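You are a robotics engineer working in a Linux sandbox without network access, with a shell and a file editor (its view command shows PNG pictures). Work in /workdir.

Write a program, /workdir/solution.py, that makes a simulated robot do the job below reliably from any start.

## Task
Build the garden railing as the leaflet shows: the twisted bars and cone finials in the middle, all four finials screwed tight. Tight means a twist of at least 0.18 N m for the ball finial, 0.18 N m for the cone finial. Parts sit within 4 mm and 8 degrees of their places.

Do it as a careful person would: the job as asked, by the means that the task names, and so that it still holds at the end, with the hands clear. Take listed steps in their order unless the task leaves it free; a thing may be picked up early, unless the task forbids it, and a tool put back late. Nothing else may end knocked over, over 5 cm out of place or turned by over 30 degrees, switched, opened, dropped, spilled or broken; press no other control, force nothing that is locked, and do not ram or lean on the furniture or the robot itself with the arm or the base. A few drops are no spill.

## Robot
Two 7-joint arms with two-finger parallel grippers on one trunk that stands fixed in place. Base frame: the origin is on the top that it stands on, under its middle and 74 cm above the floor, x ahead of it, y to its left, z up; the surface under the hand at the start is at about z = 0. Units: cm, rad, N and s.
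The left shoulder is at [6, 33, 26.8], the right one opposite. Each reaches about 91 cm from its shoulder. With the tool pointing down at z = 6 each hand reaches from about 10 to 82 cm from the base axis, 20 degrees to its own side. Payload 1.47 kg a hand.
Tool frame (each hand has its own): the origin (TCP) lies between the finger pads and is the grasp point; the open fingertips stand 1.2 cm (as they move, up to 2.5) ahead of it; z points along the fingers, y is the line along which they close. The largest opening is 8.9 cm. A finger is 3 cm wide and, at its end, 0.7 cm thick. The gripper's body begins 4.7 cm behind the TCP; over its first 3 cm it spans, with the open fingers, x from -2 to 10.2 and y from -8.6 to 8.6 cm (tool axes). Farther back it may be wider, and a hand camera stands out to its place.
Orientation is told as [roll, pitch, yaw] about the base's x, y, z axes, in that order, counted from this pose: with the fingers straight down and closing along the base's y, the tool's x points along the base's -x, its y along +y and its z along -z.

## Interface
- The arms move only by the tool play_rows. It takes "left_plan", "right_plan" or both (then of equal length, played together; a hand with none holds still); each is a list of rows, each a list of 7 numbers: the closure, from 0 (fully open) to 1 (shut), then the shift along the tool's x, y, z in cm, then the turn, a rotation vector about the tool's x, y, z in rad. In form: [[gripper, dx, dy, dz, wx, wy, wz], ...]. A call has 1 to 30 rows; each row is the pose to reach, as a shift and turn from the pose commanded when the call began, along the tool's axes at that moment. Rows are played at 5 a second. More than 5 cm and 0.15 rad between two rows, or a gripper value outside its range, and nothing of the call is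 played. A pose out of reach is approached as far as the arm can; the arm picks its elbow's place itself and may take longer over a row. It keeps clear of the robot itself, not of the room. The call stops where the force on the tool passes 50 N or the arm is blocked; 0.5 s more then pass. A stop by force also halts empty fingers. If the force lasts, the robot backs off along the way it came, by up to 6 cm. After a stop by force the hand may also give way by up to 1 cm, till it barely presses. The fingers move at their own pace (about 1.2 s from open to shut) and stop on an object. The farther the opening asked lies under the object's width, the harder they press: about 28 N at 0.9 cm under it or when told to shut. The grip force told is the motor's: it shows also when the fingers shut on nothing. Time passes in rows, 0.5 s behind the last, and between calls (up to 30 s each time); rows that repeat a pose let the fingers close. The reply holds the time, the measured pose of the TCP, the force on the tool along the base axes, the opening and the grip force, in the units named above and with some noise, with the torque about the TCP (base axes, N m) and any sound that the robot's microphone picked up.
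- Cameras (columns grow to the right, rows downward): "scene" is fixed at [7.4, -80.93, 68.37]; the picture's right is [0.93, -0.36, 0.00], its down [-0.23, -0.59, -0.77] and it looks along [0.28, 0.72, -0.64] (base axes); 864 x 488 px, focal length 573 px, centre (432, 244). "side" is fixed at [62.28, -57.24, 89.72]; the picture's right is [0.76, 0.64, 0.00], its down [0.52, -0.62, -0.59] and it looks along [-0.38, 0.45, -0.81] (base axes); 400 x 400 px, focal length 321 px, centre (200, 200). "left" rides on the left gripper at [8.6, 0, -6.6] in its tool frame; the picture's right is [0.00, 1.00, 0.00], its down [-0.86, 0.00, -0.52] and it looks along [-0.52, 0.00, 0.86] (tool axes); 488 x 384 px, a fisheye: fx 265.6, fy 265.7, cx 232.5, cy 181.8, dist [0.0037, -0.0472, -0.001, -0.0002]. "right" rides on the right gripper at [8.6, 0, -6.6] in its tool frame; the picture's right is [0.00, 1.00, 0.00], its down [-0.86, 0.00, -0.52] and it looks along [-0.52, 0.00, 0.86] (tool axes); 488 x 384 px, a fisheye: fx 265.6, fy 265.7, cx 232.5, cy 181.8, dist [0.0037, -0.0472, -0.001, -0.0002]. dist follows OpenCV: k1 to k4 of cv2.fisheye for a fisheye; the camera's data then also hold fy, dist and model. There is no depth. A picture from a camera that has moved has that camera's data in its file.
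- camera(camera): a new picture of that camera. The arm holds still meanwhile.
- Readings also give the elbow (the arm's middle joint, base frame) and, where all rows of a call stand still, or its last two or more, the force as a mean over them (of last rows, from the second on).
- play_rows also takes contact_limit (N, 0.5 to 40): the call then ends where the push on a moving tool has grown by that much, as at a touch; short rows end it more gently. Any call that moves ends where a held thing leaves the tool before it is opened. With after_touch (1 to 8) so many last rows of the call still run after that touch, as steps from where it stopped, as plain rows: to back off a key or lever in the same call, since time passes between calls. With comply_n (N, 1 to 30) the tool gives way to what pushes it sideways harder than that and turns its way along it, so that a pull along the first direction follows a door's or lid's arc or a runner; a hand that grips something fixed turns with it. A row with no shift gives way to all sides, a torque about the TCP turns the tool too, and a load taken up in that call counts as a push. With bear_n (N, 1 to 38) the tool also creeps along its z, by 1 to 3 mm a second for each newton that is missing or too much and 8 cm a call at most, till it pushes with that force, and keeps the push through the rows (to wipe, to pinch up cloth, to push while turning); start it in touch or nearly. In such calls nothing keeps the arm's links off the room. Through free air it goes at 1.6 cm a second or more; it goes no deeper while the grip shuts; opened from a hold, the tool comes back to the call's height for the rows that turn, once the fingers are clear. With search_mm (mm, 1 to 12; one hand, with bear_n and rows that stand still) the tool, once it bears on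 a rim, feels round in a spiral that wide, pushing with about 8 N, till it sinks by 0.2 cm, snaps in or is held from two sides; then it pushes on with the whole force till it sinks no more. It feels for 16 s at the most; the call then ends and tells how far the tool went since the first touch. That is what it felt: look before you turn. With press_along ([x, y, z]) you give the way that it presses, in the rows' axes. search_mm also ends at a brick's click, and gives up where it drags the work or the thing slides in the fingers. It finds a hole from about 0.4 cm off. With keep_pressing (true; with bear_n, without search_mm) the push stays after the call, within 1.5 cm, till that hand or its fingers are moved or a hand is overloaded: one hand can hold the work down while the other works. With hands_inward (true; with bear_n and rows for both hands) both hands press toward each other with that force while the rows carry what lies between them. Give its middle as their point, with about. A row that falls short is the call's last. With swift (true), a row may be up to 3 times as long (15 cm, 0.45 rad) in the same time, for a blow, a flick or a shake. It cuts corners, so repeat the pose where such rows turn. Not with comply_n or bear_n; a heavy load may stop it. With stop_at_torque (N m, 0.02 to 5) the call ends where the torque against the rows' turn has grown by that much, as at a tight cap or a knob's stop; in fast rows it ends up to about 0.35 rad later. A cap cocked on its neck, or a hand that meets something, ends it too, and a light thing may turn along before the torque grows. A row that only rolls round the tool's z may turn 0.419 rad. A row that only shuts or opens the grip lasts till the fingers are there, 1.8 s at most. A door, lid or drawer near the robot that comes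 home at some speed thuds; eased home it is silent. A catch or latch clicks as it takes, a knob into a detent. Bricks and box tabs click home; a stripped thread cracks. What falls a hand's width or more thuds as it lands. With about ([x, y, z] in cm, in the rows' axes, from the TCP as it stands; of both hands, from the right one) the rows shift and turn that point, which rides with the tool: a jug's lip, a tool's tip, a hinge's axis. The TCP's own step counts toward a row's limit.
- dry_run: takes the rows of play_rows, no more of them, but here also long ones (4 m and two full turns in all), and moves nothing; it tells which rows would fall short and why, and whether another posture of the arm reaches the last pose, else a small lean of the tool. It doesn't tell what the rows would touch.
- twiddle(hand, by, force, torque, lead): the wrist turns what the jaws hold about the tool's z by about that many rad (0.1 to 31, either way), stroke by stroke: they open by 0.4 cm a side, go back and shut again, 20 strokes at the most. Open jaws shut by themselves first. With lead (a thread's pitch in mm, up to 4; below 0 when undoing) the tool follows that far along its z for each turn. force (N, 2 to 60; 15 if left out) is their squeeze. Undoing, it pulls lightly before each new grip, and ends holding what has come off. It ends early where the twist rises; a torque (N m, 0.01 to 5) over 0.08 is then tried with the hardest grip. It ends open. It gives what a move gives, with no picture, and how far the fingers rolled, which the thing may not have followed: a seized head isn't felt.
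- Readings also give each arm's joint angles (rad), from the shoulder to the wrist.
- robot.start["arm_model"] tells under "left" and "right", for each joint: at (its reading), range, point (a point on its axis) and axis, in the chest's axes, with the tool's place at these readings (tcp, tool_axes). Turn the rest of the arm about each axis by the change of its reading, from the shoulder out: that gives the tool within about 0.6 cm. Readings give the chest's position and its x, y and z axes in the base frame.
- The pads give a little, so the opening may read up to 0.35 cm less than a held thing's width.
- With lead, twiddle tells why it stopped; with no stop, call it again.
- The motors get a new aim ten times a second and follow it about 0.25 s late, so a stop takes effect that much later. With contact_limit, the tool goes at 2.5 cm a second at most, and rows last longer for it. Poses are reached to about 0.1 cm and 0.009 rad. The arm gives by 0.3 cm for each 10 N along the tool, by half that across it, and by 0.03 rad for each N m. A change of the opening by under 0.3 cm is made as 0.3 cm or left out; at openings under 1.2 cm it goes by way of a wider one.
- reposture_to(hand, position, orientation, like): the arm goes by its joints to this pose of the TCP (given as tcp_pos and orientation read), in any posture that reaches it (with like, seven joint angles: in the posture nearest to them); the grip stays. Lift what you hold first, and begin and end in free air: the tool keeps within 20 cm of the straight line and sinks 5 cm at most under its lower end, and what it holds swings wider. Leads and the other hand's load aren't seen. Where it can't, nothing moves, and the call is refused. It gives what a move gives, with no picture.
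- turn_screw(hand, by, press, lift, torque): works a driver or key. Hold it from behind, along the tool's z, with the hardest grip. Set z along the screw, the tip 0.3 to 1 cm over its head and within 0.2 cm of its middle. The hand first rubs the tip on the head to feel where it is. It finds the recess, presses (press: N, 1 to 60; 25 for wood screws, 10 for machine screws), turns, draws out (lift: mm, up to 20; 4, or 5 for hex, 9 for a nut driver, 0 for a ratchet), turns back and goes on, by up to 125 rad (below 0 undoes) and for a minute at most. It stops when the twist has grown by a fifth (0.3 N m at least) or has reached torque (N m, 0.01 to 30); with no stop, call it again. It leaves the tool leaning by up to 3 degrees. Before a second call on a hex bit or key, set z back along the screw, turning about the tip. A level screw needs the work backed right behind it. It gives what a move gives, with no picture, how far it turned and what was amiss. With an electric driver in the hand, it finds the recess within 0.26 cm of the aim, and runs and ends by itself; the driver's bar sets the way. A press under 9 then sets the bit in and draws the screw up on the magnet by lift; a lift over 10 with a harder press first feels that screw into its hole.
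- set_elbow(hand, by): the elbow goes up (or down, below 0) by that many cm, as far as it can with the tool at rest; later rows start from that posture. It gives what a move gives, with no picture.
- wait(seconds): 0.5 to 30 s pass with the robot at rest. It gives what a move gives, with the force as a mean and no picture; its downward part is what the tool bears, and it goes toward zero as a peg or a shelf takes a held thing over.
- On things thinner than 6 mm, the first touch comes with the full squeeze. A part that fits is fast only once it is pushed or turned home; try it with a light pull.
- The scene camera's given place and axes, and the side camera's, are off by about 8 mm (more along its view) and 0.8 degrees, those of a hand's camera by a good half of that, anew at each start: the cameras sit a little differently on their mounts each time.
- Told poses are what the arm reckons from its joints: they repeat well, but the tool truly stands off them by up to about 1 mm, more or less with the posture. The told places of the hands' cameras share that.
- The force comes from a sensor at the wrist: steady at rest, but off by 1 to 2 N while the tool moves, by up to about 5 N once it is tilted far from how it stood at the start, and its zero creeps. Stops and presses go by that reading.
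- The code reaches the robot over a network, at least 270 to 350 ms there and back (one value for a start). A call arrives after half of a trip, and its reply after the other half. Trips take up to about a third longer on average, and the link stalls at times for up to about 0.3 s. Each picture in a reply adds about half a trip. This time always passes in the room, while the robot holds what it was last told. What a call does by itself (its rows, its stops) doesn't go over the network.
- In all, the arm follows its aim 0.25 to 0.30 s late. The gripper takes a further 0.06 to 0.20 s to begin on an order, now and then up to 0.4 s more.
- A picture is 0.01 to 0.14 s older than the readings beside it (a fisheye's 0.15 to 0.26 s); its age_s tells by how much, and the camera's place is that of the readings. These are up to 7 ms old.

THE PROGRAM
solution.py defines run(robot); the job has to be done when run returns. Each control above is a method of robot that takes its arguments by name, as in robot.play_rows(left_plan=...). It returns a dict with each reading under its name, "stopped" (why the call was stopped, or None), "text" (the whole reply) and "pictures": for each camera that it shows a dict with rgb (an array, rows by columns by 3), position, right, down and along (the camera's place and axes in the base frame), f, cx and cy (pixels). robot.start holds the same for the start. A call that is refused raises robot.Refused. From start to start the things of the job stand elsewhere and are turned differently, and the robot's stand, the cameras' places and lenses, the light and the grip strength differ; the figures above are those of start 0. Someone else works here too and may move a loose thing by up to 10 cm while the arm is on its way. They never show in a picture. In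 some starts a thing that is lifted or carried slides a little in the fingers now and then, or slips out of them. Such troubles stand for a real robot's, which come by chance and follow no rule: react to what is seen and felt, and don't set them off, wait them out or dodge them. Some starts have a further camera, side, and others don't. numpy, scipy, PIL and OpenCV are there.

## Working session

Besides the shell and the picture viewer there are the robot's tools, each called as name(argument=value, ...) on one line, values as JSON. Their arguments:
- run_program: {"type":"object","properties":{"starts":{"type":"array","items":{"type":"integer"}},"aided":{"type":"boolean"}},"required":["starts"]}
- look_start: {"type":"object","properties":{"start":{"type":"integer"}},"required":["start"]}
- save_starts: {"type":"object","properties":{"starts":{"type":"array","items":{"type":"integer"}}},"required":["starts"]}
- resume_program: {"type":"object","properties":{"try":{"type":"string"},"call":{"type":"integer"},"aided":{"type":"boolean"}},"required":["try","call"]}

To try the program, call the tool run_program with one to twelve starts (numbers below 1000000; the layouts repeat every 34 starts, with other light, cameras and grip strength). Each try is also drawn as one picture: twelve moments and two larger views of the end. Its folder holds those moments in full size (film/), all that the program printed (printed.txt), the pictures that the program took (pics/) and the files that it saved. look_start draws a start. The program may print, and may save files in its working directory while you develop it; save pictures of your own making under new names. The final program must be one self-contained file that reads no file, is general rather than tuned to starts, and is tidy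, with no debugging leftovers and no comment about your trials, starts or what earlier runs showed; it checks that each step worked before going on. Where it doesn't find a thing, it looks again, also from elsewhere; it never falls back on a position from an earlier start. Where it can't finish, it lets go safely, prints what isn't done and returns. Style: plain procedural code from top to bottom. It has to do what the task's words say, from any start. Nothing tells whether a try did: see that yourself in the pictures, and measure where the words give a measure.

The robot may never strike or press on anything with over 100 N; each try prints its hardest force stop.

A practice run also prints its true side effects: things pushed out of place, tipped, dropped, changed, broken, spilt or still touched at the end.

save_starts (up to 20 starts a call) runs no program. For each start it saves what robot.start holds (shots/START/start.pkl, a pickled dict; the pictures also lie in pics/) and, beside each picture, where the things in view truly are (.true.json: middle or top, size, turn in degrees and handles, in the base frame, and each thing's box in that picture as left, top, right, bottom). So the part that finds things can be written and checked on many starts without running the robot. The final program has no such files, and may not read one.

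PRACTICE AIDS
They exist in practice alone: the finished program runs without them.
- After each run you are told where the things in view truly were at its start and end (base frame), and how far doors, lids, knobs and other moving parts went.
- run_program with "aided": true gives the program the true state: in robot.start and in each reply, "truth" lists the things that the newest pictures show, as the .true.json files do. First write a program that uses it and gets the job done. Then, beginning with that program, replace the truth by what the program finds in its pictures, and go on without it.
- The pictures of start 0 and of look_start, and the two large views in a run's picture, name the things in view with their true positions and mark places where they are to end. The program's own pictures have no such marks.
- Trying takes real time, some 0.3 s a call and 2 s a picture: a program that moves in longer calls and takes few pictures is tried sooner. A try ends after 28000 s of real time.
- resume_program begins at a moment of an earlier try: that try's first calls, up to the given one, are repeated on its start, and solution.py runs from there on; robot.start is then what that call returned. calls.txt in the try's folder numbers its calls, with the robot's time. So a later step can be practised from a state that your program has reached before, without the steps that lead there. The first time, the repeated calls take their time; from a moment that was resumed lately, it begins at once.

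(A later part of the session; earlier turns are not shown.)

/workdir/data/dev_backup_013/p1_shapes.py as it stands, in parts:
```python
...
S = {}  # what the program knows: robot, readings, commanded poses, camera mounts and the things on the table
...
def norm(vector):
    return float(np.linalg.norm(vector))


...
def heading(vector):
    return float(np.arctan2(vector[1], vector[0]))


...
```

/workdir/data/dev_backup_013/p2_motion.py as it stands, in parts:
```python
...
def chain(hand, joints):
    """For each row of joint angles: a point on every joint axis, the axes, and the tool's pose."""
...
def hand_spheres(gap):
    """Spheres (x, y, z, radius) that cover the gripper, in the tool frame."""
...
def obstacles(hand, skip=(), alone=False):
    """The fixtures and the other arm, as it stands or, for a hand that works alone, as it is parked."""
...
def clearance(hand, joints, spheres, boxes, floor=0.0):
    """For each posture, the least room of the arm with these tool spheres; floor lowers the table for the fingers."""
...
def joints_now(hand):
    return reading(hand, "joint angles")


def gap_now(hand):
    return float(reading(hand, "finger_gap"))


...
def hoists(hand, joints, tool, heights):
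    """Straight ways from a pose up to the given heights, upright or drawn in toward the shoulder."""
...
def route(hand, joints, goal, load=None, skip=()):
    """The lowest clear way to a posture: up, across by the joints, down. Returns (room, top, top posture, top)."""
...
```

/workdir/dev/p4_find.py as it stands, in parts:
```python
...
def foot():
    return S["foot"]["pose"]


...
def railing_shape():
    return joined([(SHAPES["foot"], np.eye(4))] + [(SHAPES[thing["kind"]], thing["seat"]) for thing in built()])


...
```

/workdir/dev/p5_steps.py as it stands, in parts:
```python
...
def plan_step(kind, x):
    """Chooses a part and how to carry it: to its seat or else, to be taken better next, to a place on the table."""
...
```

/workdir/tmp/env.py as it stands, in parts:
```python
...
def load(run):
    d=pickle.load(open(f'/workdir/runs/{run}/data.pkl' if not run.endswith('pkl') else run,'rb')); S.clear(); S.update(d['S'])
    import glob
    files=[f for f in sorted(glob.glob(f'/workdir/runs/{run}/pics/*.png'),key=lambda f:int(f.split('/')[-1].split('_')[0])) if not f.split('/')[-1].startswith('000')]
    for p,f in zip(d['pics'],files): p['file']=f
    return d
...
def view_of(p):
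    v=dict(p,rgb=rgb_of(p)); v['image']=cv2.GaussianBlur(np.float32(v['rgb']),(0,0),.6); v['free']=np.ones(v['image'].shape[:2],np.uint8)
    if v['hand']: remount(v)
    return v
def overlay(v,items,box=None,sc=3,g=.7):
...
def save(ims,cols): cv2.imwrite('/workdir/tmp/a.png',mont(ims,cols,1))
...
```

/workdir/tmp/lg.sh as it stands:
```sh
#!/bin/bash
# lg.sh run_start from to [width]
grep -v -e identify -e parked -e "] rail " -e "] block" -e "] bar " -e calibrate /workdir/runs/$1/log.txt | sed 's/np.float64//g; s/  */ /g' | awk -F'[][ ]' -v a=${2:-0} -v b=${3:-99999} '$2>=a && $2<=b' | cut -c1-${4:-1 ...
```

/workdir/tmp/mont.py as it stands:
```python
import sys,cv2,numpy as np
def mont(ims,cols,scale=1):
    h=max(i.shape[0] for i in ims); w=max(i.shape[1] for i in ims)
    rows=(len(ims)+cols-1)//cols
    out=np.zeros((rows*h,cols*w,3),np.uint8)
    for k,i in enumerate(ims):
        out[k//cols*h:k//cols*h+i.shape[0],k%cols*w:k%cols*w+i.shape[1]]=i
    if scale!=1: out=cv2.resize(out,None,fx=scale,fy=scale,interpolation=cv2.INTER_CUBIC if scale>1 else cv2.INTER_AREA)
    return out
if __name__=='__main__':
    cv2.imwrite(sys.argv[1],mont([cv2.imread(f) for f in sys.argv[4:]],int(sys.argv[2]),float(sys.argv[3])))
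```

```bash
cd /workdir; tmp/lg.sh 014_start136 1150 1178 190;  tmp/lg.sh 014_start136 1445 1476 190; cat tmp/env.py; cat tmp/pics.py
```

```text
[1154 p113] held cone [-0.249 0.034 0.252 0.009 -0.036 -0. ] 0.87
[1154 p113] held cone [-0.014 0.034 0. 0.004 0.001 -0. ] 0.62
[1154 p113] railing [0.021 0.196] 0.78
[1154 p113] pin [ 0.018 -0.127] 0.74
[1159 p113] over [-0.007 -0.023]
[1162 p113] MOVE [23.61, 0.83, 23.72] [-0.002, -0.001, 1.646] F [0.3, 0.1, 0.3] gap 2.65
[1162 p113] gauge 0.04 [0.3 0.1 0.3]
[1169 p115] held cone [-0.197 -0.006 0.231 0.004 -0.027 0. ] 0.84
[1169 p115] held cone [ 0.046 -0.022 0. 0.004 0.001 -0. ] 0.55
[1169 p115] railing [-0.018 -0.022] 0.8
[1169 p115] pin [ 0.022 -0.145] 0.66
[1174 p115] over [-0.01 -0.019]
[1174 p115] TRUE cone finial [24.2, 0.6, 23.3] [20.6, 26.1] 154.0 0
[1177 p115] MOVE [24.17, 0.76, 23.71] [-0.011, -0.003, 1.653] F [0.1, 0.3, 0.8] gap 2.65
[1177 p115] in -0.01 [24.17, 0.76, 23.71] [-0.011, -0.003, 1.653] F [0.1, 0.3, 0.8] gap 2.65
[1451 p126] held cone [-0.255 0.045 0.206 0.002 -0.029 -0. ] 0.83
[1451 p126] held cone [-0.057 0.029 0. 0. 0.001 -0. ] 0.64
[1451 p126] railing [-0.063 0.009] 0.61
[1451 p126] pin [ 0.091 -0.183] 0.67
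[1457 p126] over [-0.073 0.015]
[1460 p126] MOVE [31.5, 1.37, 23.7] [0.0, 0.0, 1.656] F [0.2, -0.5, 0.3] gap 2.65
[1460 p126] gauge 0.02 [ 0.2 -0.5 0.3]
[1467 p128] held cone [-0.235 0.006 0.266 0. -0.038 -0. ] 0.83
[1467 p128] held cone [ 0.019 -0.018 0. -0.001 0.001 0. ] 0.54
[1467 p128] railing [-0.06 -0.065] 0.53
[1467 p128] pin [-0.066 0.176] 0.46
[1472 p128] over [ 0.015 -0.087]
[1472 p128] TRUE cone finial [31.8, 1.5, 23.3] [20.5, 26.0] 157.0 0
[1475 p128] MOVE [31.77, 1.69, 23.71] [-0.003, -0.007, 1.674] F [0.4, 0.0, 0.5] gap 2.65
[1475 p128] in 0.01 [31.77, 1.69, 23.71] [-0.003, -0.007, 1.674] F [0.4, 0.0, 0.5] gap 2.65
import sys,pickle
sys.path.insert(0,'/workdir/tmp')
src=''.join(open(f'/workdir/dev/{n}').read() for n in open('/workdir/dev/parts.txt').read().split())
exec(src)
from mont import mont
def load(run):
    d=pickle.load(open(f'/workdir/runs/{run}/data.pkl' if not run.endswith('pkl') else run,'rb')); S.clear(); S.update(d['S'])
    import glob
    files=[f for f in sorted(glob.glob(f'/workdir/runs/{run}/pics/*.png'),key=lambda f:int(f.split('/')[-1].split('_')[0])) if not f.split('/')[-1].startswith('000')]
    for p,f in zip(d['pics'],files): p['file']=f
    return d
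def rgb_of(p): return p['rgb'] if 'rgb' in p else cv2.imread(p['file'])[:,:,::-1].copy()
def view_of(p):
    v=dict(p,rgb=rgb_of(p)); v['image']=cv2.GaussianBlur(np.float32(v['rgb']),(0,0),.6); v['free']=np.ones(v['image'].shape[:2],np.uint8)
    if v['hand']: remount(v)
    return v
def overlay(v,items,box=None,sc=3,g=.7):
    x0,y0,x1,y1=box or (0,0,v['rgb'].shape[1],v['rgb'].shape[0])
    im=np.uint8(255*(v['rgb'][y0:y1,x0:x1,::-1]/255.)**g); im=cv2.resize(im,None,fx=sc,fy=sc,interpolation=cv2.INTER_CUBIC)
    for it in items:
        if isinstance(it,np.ndarray): px=project(v,it)
        else:
            m=outline(v,apply(it[1],it[0]['points']),it[0])
            if not m: continue
            px=m[3]
        for p in px:
            q=((p-(x0,y0)+.5)*sc-.5)
            if abs(q).max()<1e4: cv2.circle(im,(int(q[0]*16),int(q[1]*16)),16,(0,255,0),-1,cv2.LINE_AA,4)
    return im
def save(ims,cols): cv2.imwrite('/workdir/tmp/a.png',mont(ims,cols,1))
def truths(d):
    allt={}
    for T in [d['start'].get('truth',[])]+[p['truth'] or [] for p in d['pics']]:
        for t in T: allt[t['name'],tuple(np.round(np.array(t['centre'])/2)) if t['name'] not in ('foot rail','railing leaflet','bar block','rail rest') else 0]=t
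    out=[]
    for t in allt.values():
        if not any(u['name']==t['name'] and norm(np.array(u['centre'])-t['centre'])<1 for u in out): out.append(t)
    return out
SURVEY=[136,137,138,139,140,141,142,144,145,153,157,158]
KIND={'foot rail':'foot','plain bar':'plain','twisted bar':'twisted','copper knuckle':'knuckle','straight rail':'straight','scrolled rail':'scrolled','ball finial':'ball','cone finial':'cone','bar block':'block','rail rest':'rest','railing leaflet':'leaflet'}
HALF={'foot':2.3,'plain':9.5,'twisted':9.5,'knuckle':1.5,'straight':.4,'scrolled':1.6,'ball':1.95,'cone':2.75,'block':2,'rest':.6,'leaflet':13.3}
LOG=[]
def debug(*a): LOG.append(a)
def offline_survey(run):
    d=load(run); S.update(things=[],edges=(100,-90,75),failed=[],busy='left',parked=dict.fromkeys(HANDS,True),mount={h:np.zeros(6) for h in HANDS})
    views=[view_of(p) for p in d['pics'][:8] if p['label']=='over']
    frame, score = match(charter([unblocked(view) for view in views]), TEMPLATES["leaflet"], outside([]), 2 * np.pi, 120)
    S["things"].append({"kind": "leaflet", "pose": frame}); chart = charter([unblocked(view) for view in views]); S["edges"] = table_edges(chart)
    S["foot"] = {"kind": "foot", "pose": match(chart, TEMPLATES["foot"], outside([]))[0]}; S["things"].append(S["foot"])
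    calibrate(views); take_stock(views); S["room"] = fence(*S["edges"]); return d,views
exec(open('/workdir/tmp/env.py').read())
import re
d=load(sys.argv[1]); ims=[]
box=tuple(map(int,sys.argv[5].split(','))) if len(sys.argv)>5 else (0,0,488,384); g=float(sys.argv[6]) if len(sys.argv)>6 else .8
sel=sys.argv[2]
for i,p in enumerate(d['pics']):
    if (i in eval(f'list(np.r_[{sel}])') if re.match(r'^[\d,:]+$',sel) else re.search(sel,p['label'])):
        im=np.uint8(255*(rgb_of(p)[box[1]:box[3],box[0]:box[2],::-1]/255.)**g); im=cv2.resize(im,None,fx=float(sys.argv[4]),fy=float(sys.argv[4]),interpolation=cv2.INTER_AREA if float(sys.argv[4])<1 else cv2.INTER_CUBIC)
        cv2.putText(im,f"{i} {p['hand'][0]} {p['label']}",(3,14),0,.5,(0,0,255),1); ims.append(im)
save(ims,int(sys.argv[3]))
```

```bash
cd /workdir; for s in 137 140 153; do echo == $s; tmp/lg.sh 014_start$s 0 99999 170 | grep -e PLAN -e ASTRAY -e refused -e "option failed" -e "bad grip" -e stock | tail -32; done
```

```text
== 137
[790 p78] refused it found no way there; nothing moved
[790 p78] option failed [19.836 -1.743 24.31 ] 0.3935969614982605
[790 p78] refused it found no way there; nothing moved
[790 p78] option failed [27.609 -0.981 24.31 ] 0.3935969614982605
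[790 p78] refused it found no way there; nothing moved
[790 p78] option failed [21.449 1.813 24.31 ] 0.3862102174758911
[790 p78] refused it found no way there; nothing moved
[790 p78] option failed [23.342 2.524 24.31 ] 0.38621140956878663
[790 p78] ASTRAY there is no way for the knuckle
[848 p86] stock lea[63.3 -7.9 0. ] foo[27.6 -2.4 0. ] blo[43. 26.5 -0. ] scr[ 48. -45.6 -0. ] knu[ 22.2 -35.2 0. ] knu[ 8.9 -17.2 0. ] bal[24.7 27.9 0. ] con[17.8 35.8 1.
[848 p86] PLAN knuckle 4.0 left 3.6 1.2 False [ 8.899 -17.204 0. ]
[863 p86] option failed [ 10.36 -16.361 10.719] 0.7798914947509767
[863 p86] PLAN knuckle 4.0 left 3.4 1.2 False [ 22.2 -35.24 0. ]
[867 p86] option failed [ 23.043 -33.78 10.719] 0.8703511225397407
[867 p86] option failed [ 23.66 -34.397 10.719] 0.0764708557128908
[867 p86] PLAN knuckle 4.0 right 3.2 1.2 False [ 22.2 -35.24 0. ]
[897 p88] refused it found no way there; nothing moved
[897 p88] option failed [20.767 -3.718 24.48 ] 0.8347381496429443
[897 p88] refused it found no way there; nothing moved
[897 p88] option failed [26.727 0.916 24.48 ] 0.8347367191314697
[897 p88] refused it found no way there; nothing moved
[897 p88] option failed [26.064 -4.381 24.48 ] 0.293759241104126
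[897 p88] refused it found no way there; nothing moved
[897 p88] option failed [21.43 1.579 24.48 ] 0.2937599563598633
[897 p88] refused it found no way there; nothing moved
[897 p88] option failed [27.486 -0.885 24.48 ] 0.37349332809448244
[897 p88] refused it found no way there; nothing moved
[897 p88] option failed [22.324 -4.897 24.48 ] 0.3734929704666138
[897 p88] ASTRAY there is no way for the knuckle
[897 p88] refused it found no way there; nothing moved
[897 p88] option failed [ 22.45 -35.16 11.78] 1.7874674748703008
[925 p88] refused it found no way there; nothing moved
== 140
[923 p89] option failed [34.092 38.967 6.749] 1.8145245990339585
[923 p89] ASTRAY there is no way for the cone finial
[976 p97] stock lea[60.3 -8.8 0. ] foo[ 23.5 -12. 0. ] blo[42.4 7.5 -0. ] bal[23.6 22.2 0. ] con[46.2 29. 1.7]L con[24.5 31.1 1.7]L bal[19.9 11.5 1.2]L
[976 p97] PLAN cone -4.0 left 4.9 0.0 True [24.455 31.13 1.7 ]
[1006 p99] refused it found no way there; nothing moved
[1006 p99] option failed [34.064 38.925 6.659] 1.7245245980326995
[1006 p99] refused it found no way there; nothing moved
[1006 p99] option failed [34.018 38.903 6.659] 1.7245245980002721
[1006 p99] refused it found no way there; nothing moved
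[1006 p99] option failed [33.936 39.075 6.659] 1.7245245981348107
[1006 p99] refused it found no way there; nothing moved
[1006 p99] option failed [33.967 38.907 6.659] 1.7245245979450696
[1006 p99] refused it found no way there; nothing moved
[1006 p99] option failed [33.907 39.033 6.659] 1.724524598044212
[1006 p99] refused it found no way there; nothing moved
[1006 p99] option failed [33.925 38.936 6.659] 1.7245245979336183
[1006 p99] ASTRAY there is no way for the cone finial
[1058 p107] stock lea[60.3 -8.8 0. ] foo[ 23.5 -12. 0. ] blo[42.5 7.5 -0. ] con[46.2 29.1 1.7]L bal[23.6 22.2 0. ] con[24.5 31. 1.7]L bal[19.8 11.5 1.2]L
[1058 p107] PLAN cone -4.0 left 4.8 0.0 True [24.462 31.024 1.7 ]
[1087 p109] refused it found no way there; nothing moved
[1087 p109] option failed [33.903 38.983 6.689] 1.7545245987492244
[1087 p109] refused it found no way there; nothing moved
[1087 p109] option failed [42.097 47.017 6.689] 1.7545246012296056
[1087 p109] refused it found no way there; nothing moved
[1087 p109] option failed [34.097 39.017 6.689] 1.7545246899098355
[1087 p109] refused it found no way there; nothing moved
[1087 p109] option failed [53.908 43.034 6.689] 1.7545246013688396
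[1087 p109] refused it found no way there; nothing moved
[1087 p109] option failed [53.903 42.983 6.689] 1.754524601355953
[1087 p109] refused it found no way there; nothing moved
[1087 p109] option failed [53.925 42.937 6.689] 1.7545246013462856
[1087 p109] ASTRAY there is no way for the cone finial
== 153
[470 p48] option failed [24.016 -8.421 11.146] 1.1682044982910158
[470 p48] option failed [24.016 -8.421 11.146] 1.1561538696289064
[470 p48] PLAN straight 0.0 left 2.0 0 False [24.058 -8.249 1.257]
[473 p48] option failed [24.016 -8.421 11.146] 2.3060310339878654
[473 p48] option failed [24.016 -8.421 11.146] 2.3060310339877472
[473 p48] PLAN straight 0.0 right 1.4 0 False [24.058 -8.249 1.257]
[475 p48] option failed [24.016 -8.421 11.146] 1.1682044982910158
[475 p48] option failed [24.016 -8.421 11.146] 1.1561538696289064
[475 p48] PLAN straight 0.0 left -2.0 0 False [24.058 -8.249 1.257]
[478 p48] option failed [24.016 -8.421 11.146] 2.3060310339878654
[478 p48] option failed [24.016 -8.421 11.146] 2.3060310339877472
[478 p48] PLAN straight 0.0 right -2.6 0 False [24.058 -8.249 1.257]
[480 p48] option failed [24.016 -8.421 11.146] 1.1682044982910158
[480 p48] option failed [24.016 -8.421 11.146] 1.1561538696289064
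[480 p48] PLAN straight 0.0 left -6.0 0 False [24.058 -8.249 1.257]
[483 p48] option failed [24.016 -8.421 11.146] 2.3060310339878654
[483 p48] option failed [24.016 -8.421 11.146] 2.3060310339877472
[483 p48] PLAN straight 0.0 right -6.6 0 False [24.058 -8.249 1.257]
[485 p48] option failed [24.016 -8.421 11.146] 1.1682044982910158
[485 p48] option failed [24.016 -8.421 11.146] 1.1561538696289064
[485 p48] PLAN straight 0.0 left -10.0 0 False [24.058 -8.249 1.257]
[488 p48] option failed [24.016 -8.421 11.146] 2.3060310339878654
[488 p48] option failed [24.016 -8.421 11.146] 2.3060310339877472
[488 p48] PLAN straight 0.0 right -10.6 0 False [24.058 -8.249 1.257]
[490 p48] option failed [24.016 -8.421 11.146] 1.1682044982910158
[490 p48] option failed [24.016 -8.421 11.146] 1.1561538696289064
[490 p48] PLAN straight 0.0 left -14.0 0 False [24.058 -8.249 1.257]
[492 p48] option failed [24.016 -8.421 11.146] 2.3060310339878654
[492 p48] option failed [24.016 -8.421 11.146] 2.3060310339877472
[492 p48] PLAN straight 0.0 right -14.6 0 False [24.058 -8.249 1.257]
[495 p48] option failed [24.016 -8.421 11.146] 1.1682044982910158
[495 p48] option failed [24.016 -8.421 11.146] 1.1561538696289064
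```

```bash
cd /workdir; cat dev/parts.txt; cat > tmp/rep.py <<'E'
exec(open('/workdir/tmp/env.py').read())
import glob
rows=[]
for f in sorted(glob.glob('runs/014_start*/data.pkl')):
    d=load(f); last=d['start']
    for e in d['log']:
        if e['call']=='reposture_to':
            a=e['args']; h=a['hand']; j0=np.array(last[h+'_joint angles']); j1=np.array(a['like'])
            sh=np.linspace(0,1,40)[:,None]; T=chain(h,j0+(j1-j0)*sh)[2][:,:3,3]
            p,q=T[0],T[-1]; u=q-p; t=np.clip((T-p)@u/max(u@u,1e-9),0,1)
            dev=np.linalg.norm(T-p-t[:,None]*u,axis=1).max(); sink=min(p[2],q[2])-T[:,2].min()
            ok='refused' not in e
            dj=abs(np.array(e[h+'_joint angles'])-j1).max() if ok else -1
            rows.append((ok,dev,sink,abs(j1-j0).max(),dj,(e['clock']-last['clock']) if ok else 0,f[9:17],j0,j1,p,q))
        if 'refused' not in e and 'left_joint angles' in e: last=e
ok=np.array([r[:6] for r in rows if r[0]]); no=[r for r in rows if not r[0]]
print(len(ok),len(no)); print('ok max dev,sink,dq,miss',ok[:,1:].max(0)); print(np.sort(ok[:,1])[-12:],np.sort(ok[:,2])[-12:],np.sort(ok[:,4])[-12:],sep='\n')
seen=set()
for r in no:
    k=(r[6],tuple(r[7].round(1)))
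    if k in seen: continue
    seen.add(k); print(r[6],np.round(r[1:4],1),r[7].round(1),r[8].round(1),r[9].round(),r[10].round())
E
python3 tmp/rep.py; tmp/lg.sh 014_start153 440 472 220
```

```text
p1_shapes.py p2_motion.py p3_vision.py hooks.py p4_find.py p5_steps.py
598 65
ok max dev,sink,dq,miss [44.421  4.305  5.225  2.993 16.3  ]
[28.634 30.194 30.807 30.846 32.283 35.247 35.303 37.025 39.584 43.124 44.321 44.421]
[0.549 0.569 0.577 0.578 0.645 0.708 0.813 1.978 2.088 2.113 4.266 4.305]
[0.162 0.173 0.194 0.204 0.204 0.211 0.225 0.308 0.363 0.471 0.504 2.993]
start136 [30.   0.1  2.9] [ 2.6 -0.3 -1.1  1.9  2.9 -1.4  0.5] [ 0.9 -0.  -0.   1.8  0.   1.4 -2.3] [15. -5. 32.] [34.  5. 32.]
start136 [3.6 3.1 2.7] [ 0.3 -0.6  0.   2.9  0.2  1.4  0.3] [-0.8  0.8  1.2  2.3 -0.1  1.6 -2.4] [16. 24. 12.] [24. 18. 12.]
start136 [3.  0.  4.7] [ 0.7 -0.6  0.   2.8  0.7  1.   2. ] [ 0.1  0.4 -0.   2.   0.6  1.8 -2.7] [18. -7. 16.] [ 36. -15.  16.]
start137 [33.3  0.   2.8] [-0.  -0.6  0.   1.6  0.   1.2  1.7] [ 0.5 -0.7  0.5  2.6 -2.8 -1.1  1.8] [ 43. -33.  71.] [  9. -17.  20.]
start137 [27.   0.3  2.9] [ 2.2 -0.7 -0.4  2.4  2.9 -1.4  2.5] [ 1.1 -0.5 -0.   2.4 -0.   1.3  1.4] [  9. -17.  28.] [21. -4. 28.]
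start137 [36.1  1.8  3.6] [ 1.3 -0.7 -0.9  2.3  2.8 -1.6 -2.5] [ 0.9 -0.4 -0.   2.3  0.3  1.4  1.1] [ 22. -35.  28.] [21. -4. 28.]
start140 [11.4  0.   3. ] [ 1.  -0.4 -0.8  2.8  2.7 -0.7  2.8] [-0.4 -0.  -0.   2.5  0.   0.6 -0.2] [23. 33.  8.] [42. 47.  8.]
start140 [12.6  0.   2.7] [ 1.  -0.4 -0.8  2.8  2.7 -0.7  2.9] [-0.2 -0.3  0.   2.9  0.   0.6  2.1] [23. 33.  8.] [34. 39.  8.]
start141 [41.7  0.5  2.9] [-0.2  0.4 -0.   1.4  0.1  1.3  2.1] [ 0.  -0.7  0.8  2.6 -2.8 -1.3  2.6] [ 65. -45.  27.] [  9. -22.  20.]
start141 [31.7  1.9  2.7] [ 2.3 -0.8 -0.9  2.7  2.8 -1.1 -1.9] [ 1.2 -0.6 -0.   2.8  0.1  1.5  0.1] [ 10. -22.  16.] [ 10. -20.  16.]
start141 [41.2  1.3  3.8] [ 2.5 -0.6 -0.9  2.1  2.9 -1.5 -2. ] [-0.2 -1.   0.6  2.4  0.3  2.2 -0.4] [ 12. -15.  32.] [ 11. -22.  32.]
start141 [38.8  1.3  3.4] [ 2.3 -0.5 -0.9  2.4  3.  -1.3  1. ] [-0.2 -1.1  0.7  2.6  0.4  2.1  2.7] [ 12. -16.  24.] [ 11. -22.  24.]
start141 [53.4  0.5  5.9] [ 2.3 -0.8 -0.7  2.5  3.  -1.5 -1.8] [ 0.4 -0.8  0.7  2.5 -3.  -1.5  1.9] [ 10. -22.  28.] [  7. -22.  28.]
[445 p47] over [ 0.025 -0.018]
[445 p47] TRUE plain bar [53.9, 17.6, 14.4] [4.8, 23.9] -81.0 0
[448 p47] in -0.82 [53.91, 17.74, 20.44] [-0.004, 0.309, -1.41] F [0.4, 0.3, -1.8] gap 0.8
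[453 p47] down -0.00 [53.91, 17.77, 17.86] [-0.004, 0.309, -1.41] F [0.3, 0.3, 0.8] gap 0.8
[461 p48] railing [ 0.063 -0.099] 0.95
[461 p48] check plain [((-0.08), 0.8), ((0.49), 0.48), ((1.35), 0.33), ((2.04), 0.27), ((2.65), 0.19), ((3.38), 0.21)]
[461 p48] TRUE plain bar [53.9, 17.6, 10.7] [1.2, 20.2] -81.0 0
[461 p48] PLAN straight 0.0 left 6.0 0 False [24.058 -8.249 1.257]
[467 p48] option failed [24.016 -8.421 11.146] 2.3060310339878654
[467 p48] option failed [24.016 -8.421 11.146] 2.3060310339877472
[467 p48] PLAN straight 0.0 right 5.4 0 False [24.058 -8.249 1.257]
[470 p48] option failed [24.016 -8.421 11.146] 1.1682044982910158
[470 p48] option failed [24.016 -8.421 11.146] 1.1561538696289064
[470 p48] PLAN straight 0.0 left 2.0 0 False [24.058 -8.249 1.257]
```

```bash
cd /workdir; cat >> tmp/rep.py <<'E'
print('accepted with flips or large dev')
for r in rows:
    if r[0] and (abs(r[8][4]-r[7][4])>1.6 or r[1]>33 or r[4]>.3): print(r[6],np.round(r[1:6],1),r[7].round(1),r[8].round(1),r[9].round(),r[10].round())
a=np.array([r[1:6] for r in rows if r[0]])
for lo,hi in ((0,10),(10,18),(18,22),(22,30),(30,50)):
    m=(a[:,0]>=lo)&(a[:,0]<hi)&(a[:,2]>1.2); print(lo,hi,m.sum(),np.percentile((a[m,4]-1.0)/a[m,2],[5,50,95]))
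E
python3 tmp/rep.py | tail -n +19; grep -h "reposture_to" runs/014_start153/calls.txt | tail -3 | cut -c1-300; python3 - <<'E'
import pickle
d=pickle.load(open('/workdir/runs/014_start153/data.pkl','rb'))
L=d['log']; 
for e in L[-12:-4]: print(e['call'], e.get('refused'), e.get('text','')[-400:] if e['call']=='dry_run' else e.get('stopped'))
print([e['refused'] for e in L if 'refused' in e][:2])
E
```

```text
accepted with flips or large dev
start136 [1.5 0.5 0.8 0.3 2.5] [ 0.6  0.1  0.   2.   0.2  1.4 -2.7] [ 1.2 -0.  -0.   2.2 -0.1  0.9 -2. ] [35. -7. 17.] [24.  8. 18.]
start136 [26.   0.   2.9  0.1  4.6] [-0.  -0.6  0.   1.6  0.   1.2  2.6] [ 2.5 -0.3 -0.9  2.   2.9 -1.4  0.6] [ 43. -33.  71.] [15. -6. 32.]
start136 [44.4  0.3  3.8  0.1  5.4] [ 2.5 -0.3 -1.   1.9  2.9 -1.4  0.6] [ 0.5 -1.1  0.   2.1  0.2  2.4 -2.5] [15. -6. 32.] [  5. -28.  45.]
start136 [37.   0.   2.8  0.1  4.4] [ 1.   0.3  0.   1.5 -0.1  1.7 -0.2] [ 0.8 -0.3 -1.1  2.6  2.7 -0.8 -2.5] [34.  6. 31.] [ 25. -43.  11.]
start136 [39.6  0.1  3.2  0.   5. ] [ 0.7 -0.6 -0.7  2.2  2.8 -1.5 -2.4] [ 0.9 -0.4  0.   1.9  0.1  1.7 -2. ] [ 25. -43.  32.] [26. -6. 42.]
start136 [25.9  0.   2.9  0.1  4.9] [-0.  -0.6  0.   1.6  0.   1.2  0.9] [ 2.5 -0.3 -0.9  2.   2.9 -1.4  0.6] [ 43. -33.  71.] [15. -6. 32.]
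start136 [44.3  0.2  3.8  0.1  5.3] [ 2.6 -0.4 -1.   1.9  2.8 -1.4  0.6] [ 0.5 -1.1  0.   2.1  0.2  2.4 -2.5] [15. -6. 32.] [  5. -28.  45.]
start137 [28.6  0.   2.8  0.1  5.2] [-0.  -0.6  0.   1.6  0.   1.2  1.7] [ 2.3 -0.7 -0.5  2.6  2.8 -1.1  2.6] [ 43. -33.  71.] [  9. -17.  20.]
start137 [30.8  0.1  4.7  0.   6.3] [ 2.2 -0.7 -0.4  2.3  2.9 -1.5  2.5] [ 0.9 -0.4  0.   1.8  0.1  1.7 -2.3] [  9. -17.  32.] [26. -6. 42.]
start137 [32.3  0.   2.8  0.1  4.7] [ 0.5 -0.1  0.   1.6 -0.1  1.5  0.5] [ 2.3 -0.7 -0.5  2.6  2.8 -1.1  2.6] [ 46. -10.  42.] [  9. -17.  20.]
start137 [30.8  0.1  4.7  0.   6.4] [ 2.2 -0.7 -0.4  2.3  2.9 -1.5  2.5] [ 0.9 -0.4  0.   1.8  0.1  1.7 -2.3] [  9. -17.  32.] [26. -6. 42.]
start137 [28.6  0.3  3.2  0.1  5.2] [-0.  -0.6  0.   1.6  0.   1.2  0.5] [ 1.7 -0.4 -1.6  2.5  2.7 -1.  -2.6] [ 43. -33.  71.] [ 24. -35.  11.]
start140 [1.4 0.  0.6 3.  4.7] [ 1.5 -1.2  0.   2.9 -0.4  1.3  0.2] [ 1.3 -1.8  0.   2.8 -0.5  1.8  0.8] [ 15. -11.  26.] [ 20. -26.  31.]
start140 [30.2  0.   2.8  0.   4.8] [-0.2 -1.2  0.1  2.6 -2.8 -1.2  2.6] [ 1.  -0.4 -0.   2.6 -0.   1.   0.7] [ 20. -26.  31.] [23. -4. 18.]
start140 [3.6 0.  0.9 0.5 1.9] [ 0.4 -0.1  0.   1.4 -0.   1.8  2.1] [ 1.3  0.  -0.   1.3  0.   1.8  1.3] [42. 15. 48.] [ 18. -10.  48.]
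start140 [3.  0.  2.5 0.5 3.8] [ 0.5 -0.   0.1  1.3  0.   1.8  2.2] [ 1.3  0.  -0.   1.3  0.   1.8 -0.3] [42. 10. 48.] [ 17. -10.  48.]
start140 [11.9  0.   4.3  0.1  5.9] [ 0.1 -0.  -0.   2.5  0.   0.7 -1.4] [ 1.  -0.5 -0.7  2.8  2.7 -0.8  2.9] [46. 31. 10.] [23. 33. 11.]
start140 [35.3  0.2  5.1  0.   6.7] [ 0.9 -0.6 -0.4  2.2  2.9 -1.6  2.8] [ 0.9 -0.4  0.   1.8  0.1  1.7 -2.3] [23. 33. 36.] [26.  6. 42.]
start140 [22.6  0.   2.7  0.1  4.7] [-0.  -0.6  0.   1.6  0.   1.2  0.5] [ 1.  -0.5 -0.7  2.8  2.7 -0.8  2.9] [43. 33. 71.] [23. 33. 11.]
start140 [35.2  0.2  5.1  0.   6.7] [ 0.9 -0.6 -0.4  2.2  2.9 -1.6  2.8] [ 0.9 -0.4  0.   1.8  0.1  1.7 -2.3] [23. 33. 36.] [26.  6. 42.]
start140 [22.6  0.   2.7  0.1  4.7] [-0.  -0.6  0.   1.6  0.   1.2  0.5] [ 1.  -0.5 -0.7  2.8  2.7 -0.8  2.9] [43. 33. 71.] [23. 33. 11.]
start141 [43.1  0.5  4.   0.   6.4] [-0.2  0.4 -0.   1.4  0.1  1.3  2.1] [ 2.3 -0.8 -0.7  2.6  2.9 -1.4 -1.9] [ 65. -45.  27.] [ 10. -22.  24.]
start158 [0.2 0.  0.5 0.4 1.8] [ 0.9  0.1  0.3  1.7 -0.   1.3 -2. ] [ 1.4 -0.   0.   1.9 -0.3  1.2 -1.7] [ 26. -14.  30.] [ 21. -14.  30.]
0 10 256 [1.123 1.346 2.951]
10 18 43 [1.113 1.239 2.298]
18 22 4 [1.151 1.166 1.754]
22 30 7 [1.276 1.373 1.703]
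30 50 11 [1.123 1.157 1.366]
199 408.4 s reposture_to
226 461.0 s reposture_to
228 464.7 s reposture_to
play_rows None None
play_rows None None
play_rows None None
play_rows None None
play_rows None None
play_rows None None
play_rows None None
play_rows None None
[]
```

```bash
cd /workdir; cat tmp/plan_test.py; cat > tmp/t4.py <<'E'
exec(open('/workdir/tmp/env.py').read())
d=load('014_start153')
print([(t['kind'],t['pose'][:3,3].round(1)) for t in S['things']], S['parked'], S['edges'])
S['failed']=[]
thing,plan=plan_step('straight',0)
h=plan['hand']; o=plan['takes'][0]; print(h,o['joints'],joints_now(h),S['aim'][h][:3,3],o['path'][0][:3,3], gap_now(h))
print(route(h,o['joints'],o['path'][0]))
spheres=hand_spheres(5); boxes=obstacles(h)
heights=list(range(8,60,4))
for posture,tool in ((joints_now(h),S['aim'][h]),(o['joints'],o['path'][0])):
    ways,passed,good=hoists(h,posture,tool,heights)
    print(clearance(h,posture[None],spheres,boxes), good*1, np.array([clearance(h,p,spheres,boxes).min() for p in passed]).round(1))
E
python3 tmp/t4.py; python3 -c "
import pickle; t=pickle.load(open('/workdir/data/truth.pkl','rb')); print(type(t), list(t)[:40]); k=list(t)[0]; print(t[k] if not isinstance(t[k],list) else t[k][:2], [len(v) for v in t.values()])"; ls shots | wc -l; ls data
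```

```text
exec(open('/workdir/tmp/env.py').read())
import os
for run in sys.argv[1:]:
    f=f'/workdir/data/S_{run}.pkl'
    if os.path.exists(f): S.clear(); S.update(pickle.load(open(f,'rb')))
    else: offline_survey(run); pickle.dump(dict(S),open(f,'wb'))
    out=[]; t0=time.time()
    for kind,x in STEPS:
        o=kind[:2]+':'
        try:
            for _ in range(4):
                thing,plan=plan_step(kind,x); o+=f"{plan['hand'][0]}{plan['takes'][0]['room']:.1f}{'t'*int(plan['cost'])}"
                if 'places' not in plan: break
                opt=roomy(choose(plan['hand'],settings(plan['takes'][0]['held'],plan['places']),plan['width']+1,skip=[thing],alone=True))[0]
                fr=opt['frame']; thing['pose']=flat_pose(*fr[:2, 3], 0, heading(fr[:3, 0])) if kind in RAILS else fr; o+='>' if lean(fr)>.2 else '^'
        except Stuck as e: o+='NONE'; thing=loose(kind)[0]
        out.append(o); thing['seat']=flat_pose(x,0,SEAT_Z[kind],0); move_foot(foot())
    print(run[-3:],' '.join(out),round(time.time()-t0),flush=True)
[('leaflet', array([ 41.8, -36.7,   0. ])), ('foot', array([42.1, 15.6,  0. ])), ('block', array([ 72.9, -15.3,  -0. ])), ('plain', array([30.3, 13.6,  1.2])), ('twisted', array([38.2, 14.9,  1.2])), ('plain', array([53.9, 17.6,  1.2])), ('twisted', array([46.1, 16.2,  1.2])), ('straight', array([24.1, -8.2,  1.3])), ('scrolled', array([ 6.5, 16.5, -0. ])), ('knuckle', array([18.3,  7.4, -0. ])), ('knuckle', array([ 36.6, -20.6,  -0. ])), ('knuckle', array([8.8, 0.5, 0. ])), ('knuckle', array([  6.6, -13.8,   0. ])), ('ball', array([ 52.2, -11.5,   1.2])), ('cone', array([55.7, -3.8,  1.7])), ('ball', array([75. ,  3.4,  0. ])), ('cone', array([75.2, 14.9,  0. ]))] {'left': True, 'right': True} [np.float64(100.0), np.float64(-49.5), np.float64(41.0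)]
left [ 1.166  0.12   0.     2.254 -0.022  0.788 -2.112] [-0.035 -0.6    0.014  1.6    0.023  1.197  2.131] [42.841 33.013 70.587] [24.016 -8.421 11.146] 5.0
(np.float64(0.5021469116210939), array([[-0.321,  0.493,  0.809, 42.841],
       [ 0.838,  0.545,  0.   , 33.013],
       [-0.441,  0.678, -0.588, 70.587],
       [ 0.   ,  0.   ,  0.   ,  1.   ]]), array([ 1.166,  0.12 ,  0.   ,  2.254, -0.022,  0.788, -2.112]), array([[-0.988,  0.152,  0.006, 24.016],
       [ 0.152,  0.988,  0.025, -8.421],
       [-0.003,  0.026, -1.   , 11.146],
       [ 0.   ,  0.   ,  0.   ,  1.   ]]))
[2.704] [1 1 1 1 1 1 1 1 1 1 1 1 1 1 1 1 1 1 1 1 1 1 1 1 1 1] [2.7 2.7 2.7 2.7 2.7 2.7 2.7 2.7 2.7 2.7 2.7 2.7 2.7 2.7 2.7 2.7 2.7 2.7 2.7 2.7 2.7 2.7 2.7 2.7 2.7 2.7]
[6.994] [1 1 1 1 1 1 1 1 1 1 1 1 1 1 1 1 1 1 1 1 1 1 1 1 0 1] [7.  7.  7.1 7.1 7.6 7.6 7.5 7.5 7.1 7.1 6.9 6.9 6.8 6.8 6.8 6.8 6.8 6.8 6.8 6.8 5.6 6.1 5.  4.2 5.2 0.7]
<class 'dict'> [0, 1, 2, 3, 4, 5, 6, 7, 8, 9, 10, 11, 12, 13, 14, 15, 16, 17, 18, 19, 20, 21, 22, 23, 24, 25, 26, 27, 28, 29, 30, 31, 32, 33]
[{'name': 'foot rail', 'centre': [28.2, 1.2, 2.3], 'size': [32.0, 13.6, 4.6], 'yaw': -176.0, 'tilt': 0, 'foot_top_z': [0.0, 4.6], 'box': [189, 170, 280, 230]}, {'name': 'plain bar', 'centre': [41.8, 36.2, 10.3], 'size': [1.2, 1.2, 19.0], 'yaw': -91.0, 'tilt': 0, 'foot_top_z': [0.8, 19.8], 'box': [318, 117, 334, 153]}] [16, 16, 16, 16, 16, 16, 16, 16, 16, 16, 16, 16, 16, 16, 16, 16, 16, 16, 16, 16, 16, 16, 16, 16, 16, 16, 16, 16, 16, 16, 16, 16, 16, 16]
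34
S_012_start136.pkl
S_012_start137.pkl
S_012_start138.pkl
S_012_start139.pkl
S_012_start140.pkl
S_012_start141.pkl
S_012_start142.pkl
S_012_start144.pkl
S_012_start145.pkl
S_012_start153.pkl
S_012_start157.pkl
S_012_start158.pkl
cal0.pkl
cal17.pkl
cal2.pkl
cal6.pkl
close0.pkl
dev_backup_013
truth.pkl
```

```bash
cd /workdir; cat > tmp/t5.py <<'E'
import re,pickle,glob
T=pickle.load(open('data/truth.pkl','rb'))
for f in sorted(glob.glob('runs/014_start*/log.txt')):
    s=int(re.search(r'start(\d+)',f).group(1)); tr=T[s%34]
    fy=[t['yaw'] for t in tr if t['name']=='foot rail'][0]; by=[t['yaw'] for t in tr if t['name']=='bar block'][0]
    print(s,'in block',[ (t['yaw']-by+45)%90-45 for t in tr if t['name'].endswith(' bar')])
    L=open(f).read().split('\n'); first=False; out=[]
    for i,l in enumerate(L):
        if ' grip ' in l: first=True; ori=re.findall(r'\[([^\]]*)\]',l)[2]
        if ' over ' in l and 'TRUE' in L[i+1] and ' bar ' in L[i+1]:
            ov=re.search(r'over \[(.*)\]',l).group(1); yaw,tilt=L[i+1].split()[-2:]
            j=next(k for k in range(i,len(L)) if '] in ' in L[k]); v=float(L[j].split()[3])
            if first: print('   ',L[i+1].split()[3][:2],'over',ov,'spin',(float(yaw)-fy+45)%90-45,'tilt',tilt,'in',v,'pitch',ori.split(',')[1], 'F',re.search(r'F (\[[^\]]*\])',L[j]).group(1))
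            first=False
E
python3 tmp/t5.py
```

```text
136 in block [0.0, 0.0, 0.0, 0.0]
    tw over 0.003 0.04  spin 0.0 tilt 0 in -0.83 pitch  0.011 F [0.0, -0.2, -1.2]
    tw over -0.066 -0.001 spin 0.0 tilt 0 in -0.77 pitch  -0.016 F [0.3, 0.3, -0.9]
    pl over  0.04  -0.048 spin 1.0 tilt 1 in -0.78 pitch  0.007 F [0.3, -0.2, -1.4]
    pl over -0.008 -0.095 spin 0.0 tilt 0 in -0.74 pitch  0.003 F [0.3, -0.4, -1.2]
137 in block [0.0, 0.0, 0.0, 0.0]
    tw over 0.018 0.032 spin 0.0 tilt 2 in -0.81 pitch  0.002 F [-0.4, -0.2, -1.8]
    tw over 0.07  0.033 spin 0.0 tilt 0 in -0.25 pitch  -0.002 F [-0.7, -0.1, -1.5]
    pl over -0.025 -0.022 spin 0.0 tilt 0 in -0.73 pitch  0.006 F [-0.3, -0.5, -1.9]
    pl over -0.015  0.084 spin 0.0 tilt 0 in -0.81 pitch  0.002 F [-0.3, -0.4, -1.6]Traceback (most recent call last):
  File "/workdir/tmp/t5.py", line 5, in <module>
    fy=[t['yaw'] for t in tr if t['name']=='foot rail'][0]; by=[t['yaw'] for t in tr if t['name']=='bar block'][0]
                                                               ~~~~~~~~~~~~~~~~~~~~~~~~~~~~~~~~~~~~~~~~~~~~~~~~^^^
IndexError: list index out of range
```

```bash
cd /workdir; python3 - <<'E'
import pickle
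T=pickle.load(open('data/truth.pkl','rb'))
for k in (0,3,5): print(k,[t['name'] for t in T[k]])
import collections
print(collections.Counter(t['name'] for v in T.values() for t in v))
E
sed -i "s/; by=.*$//; s/    print(s,'in block'.*$/    print(s)/" tmp/t5.py; python3 tmp/t5.py | tail -n +11
```

```text
0 ['foot rail', 'plain bar', 'copper knuckle', 'twisted bar', 'copper knuckle', 'twisted bar', 'copper knuckle', 'plain bar', 'copper knuckle', 'straight rail', 'scrolled rail', 'ball finial', 'cone finial', 'cone finial', 'ball finial', 'bar block']
3 ['foot rail', 'plain bar', 'copper knuckle', 'twisted bar', 'copper knuckle', 'twisted bar', 'copper knuckle', 'plain bar', 'copper knuckle', 'straight rail', 'scrolled rail', 'ball finial', 'cone finial', 'cone finial', 'ball finial', 'railing leaflet']
5 ['foot rail', 'plain bar', 'copper knuckle', 'twisted bar', 'copper knuckle', 'twisted bar', 'copper knuckle', 'plain bar', 'copper knuckle', 'straight rail', 'scrolled rail', 'ball finial', 'cone finial', 'cone finial', 'ball finial', 'rail rest']
Counter({'copper knuckle': 136, 'plain bar': 68, 'twisted bar': 68, 'ball finial': 68, 'cone finial': 68, 'foot rail': 34, 'straight rail': 34, 'scrolled rail': 34, 'bar block': 20, 'rail rest': 9, 'railing leaflet': 5})
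139
    tw over -0.039 -0.037 spin 0.0 tilt 0 in -0.01 pitch  0.006 F [0.5, -0.2, -1.9]
    tw over -0.044 -0.049 spin 0.0 tilt 0 in -0.01 pitch  0.002 F [0.7, -0.2, -1.9]
140
    tw over 0.02  0.003 spin 0.0 tilt 1 in -0.77 pitch  0.011 F [-0.4, 0.2, -1.2]
    tw over -0.014 -0.076 spin 0.0 tilt 0 in -0.18 pitch  0.005 F [0.2, 0.4, -1.5]
    pl over -0.019 -0.008 spin 0.0 tilt 1 in -0.78 pitch  0.004 F [0.0, 0.4, -1.8]
    pl over 0.022 0.061 spin 1.0 tilt 1 in -0.8 pitch  0.008 F [-0.6, 0.2, -2.1]
141
    tw over -0.006 -0.028 spin 0.0 tilt 2 in -0.76 pitch  0.009 F [0.0, -0.2, -1.8]
    tw over  0.009 -0.009 spin 0.0 tilt 0 in -0.78 pitch  -0.012 F [-0.6, -0.2, -1.7]
    pl over  0.039 -0.044 spin 2.0 tilt 1 in -0.82 pitch  0.009 F [-0.8, -0.1, -2.1]
    pl over 0.018 0.012 spin 0.0 tilt 1 in -0.78 pitch  0.0 F [-1.1, 0.3, -2.0]
144
    tw over -0.005 -0.042 spin 0.0 tilt 1 in -0.03 pitch  -0.007 F [0.0, -0.1, -1.7]
    tw over  0.021 -0.026 spin 0.0 tilt 1 in -0.79 pitch  0.009 F [0.2, 0.3, -1.2]
    tw over 0.002 0.06  spin 0.0 tilt 0 in 0.13 pitch  0.674 F [-0.5, 0.1, 0.5]
153
    tw over -0.045 -0.012 spin 0.0 tilt 1 in -0.76 pitch  -0.012 F [0.2, 0.3, -1.3]
    tw over -0.001 -0.011 spin 0.0 tilt 0 in -0.88 pitch  0.3 F [-0.3, 0.7, -1.7]
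    pl over -0.024 -0.033 spin 0.0 tilt 1 in -0.01 pitch  0.012 F [-0.1, -0.1, -1.4]
    pl over  0.025 -0.018 spin 0.0 tilt 0 in -0.82 pitch  0.305 F [0.4, 0.3, -1.8]
158
    tw over  0.    -0.037 spin 0.0 tilt 1 in -0.84 pitch  0.001 F [0.1, -0.3, -1.6]
    tw over -0.005 -0.028 spin 0.0 tilt 0 in -0.88 pitch  -0.012 F [-0.1, -0.2, -1.0]
    pl over -0.016 -0.011 spin 0.0 tilt 3 in -0.01 pitch  0.011 F [0.5, -0.5, -1.6]
    pl over -0.02   0.085 spin 0.0 tilt 1 in -0.83 pitch  -0.003 F [0.4, -0.4, -2.0]
```

```bash
cd /workdir; tmp/lg.sh 014_start136 1040 1700 150 | grep -e railing -e " pin " ; cat > tmp/t6.py <<'E'
exec(open('/workdir/tmp/env.py').read())
d=load('014_start136')
print(S['mount'], foot()[:3,3], np.degrees(heading(foot()[:3,0])))
ims=[]
for i in (111,112,124,125,126,127):
    p=d['pics'][i]; v=view_of(p); print(i,p['tool'][:3,3],p['gap'])
    ims.append(overlay(v,[(railing_shape(),foot())],(60,60,430,384),1.35,.6))
save(ims,3)
E
python3 tmp/t6.py
```

```text
[1059 p106] railing [ 0.044 -0.145] 0.82
[1059 p106] pin [-0.026 0.06 ] 0.55
[1059 p106] pin [0. 0.] 0.0
[1076 p107] railing [-0.008 -0. ] 0.88
[1154 p113] railing [0.021 0.196] 0.78
[1154 p113] pin [ 0.018 -0.127] 0.74
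[1169 p115] railing [-0.018 -0.022] 0.8
[1169 p115] pin [ 0.022 -0.145] 0.66
[1374 p120] railing [ 0.076 -0.036] 0.77
[1451 p126] railing [-0.063 0.009] 0.61
[1451 p126] pin [ 0.091 -0.183] 0.67
[1467 p128] railing [-0.06 -0.065] 0.53
[1467 p128] pin [-0.066 0.176] 0.46
[1666 p133] railing [-0.422 -0.078] 0.27
{'left': array([ 0.038,  0.495, -0.189, -0.007, -0.003, -0.01 ]), 'right': array([-0.109,  0.506,  0.914, -0.   , -0.003,  0.004])} [28.101  1.164  0.   ] 4.512398047592677
111 [20.87  3.09 24.93] 2.65
112 [26.89  3.63 24.95] 2.65
124 [28.98  3.85 24.97] 2.65
125 [34.8   4.27 24.99] 2.65
126 [28.86  3.87 25.06] 2.65
127 [34.72  4.35 25.09] 2.65
```

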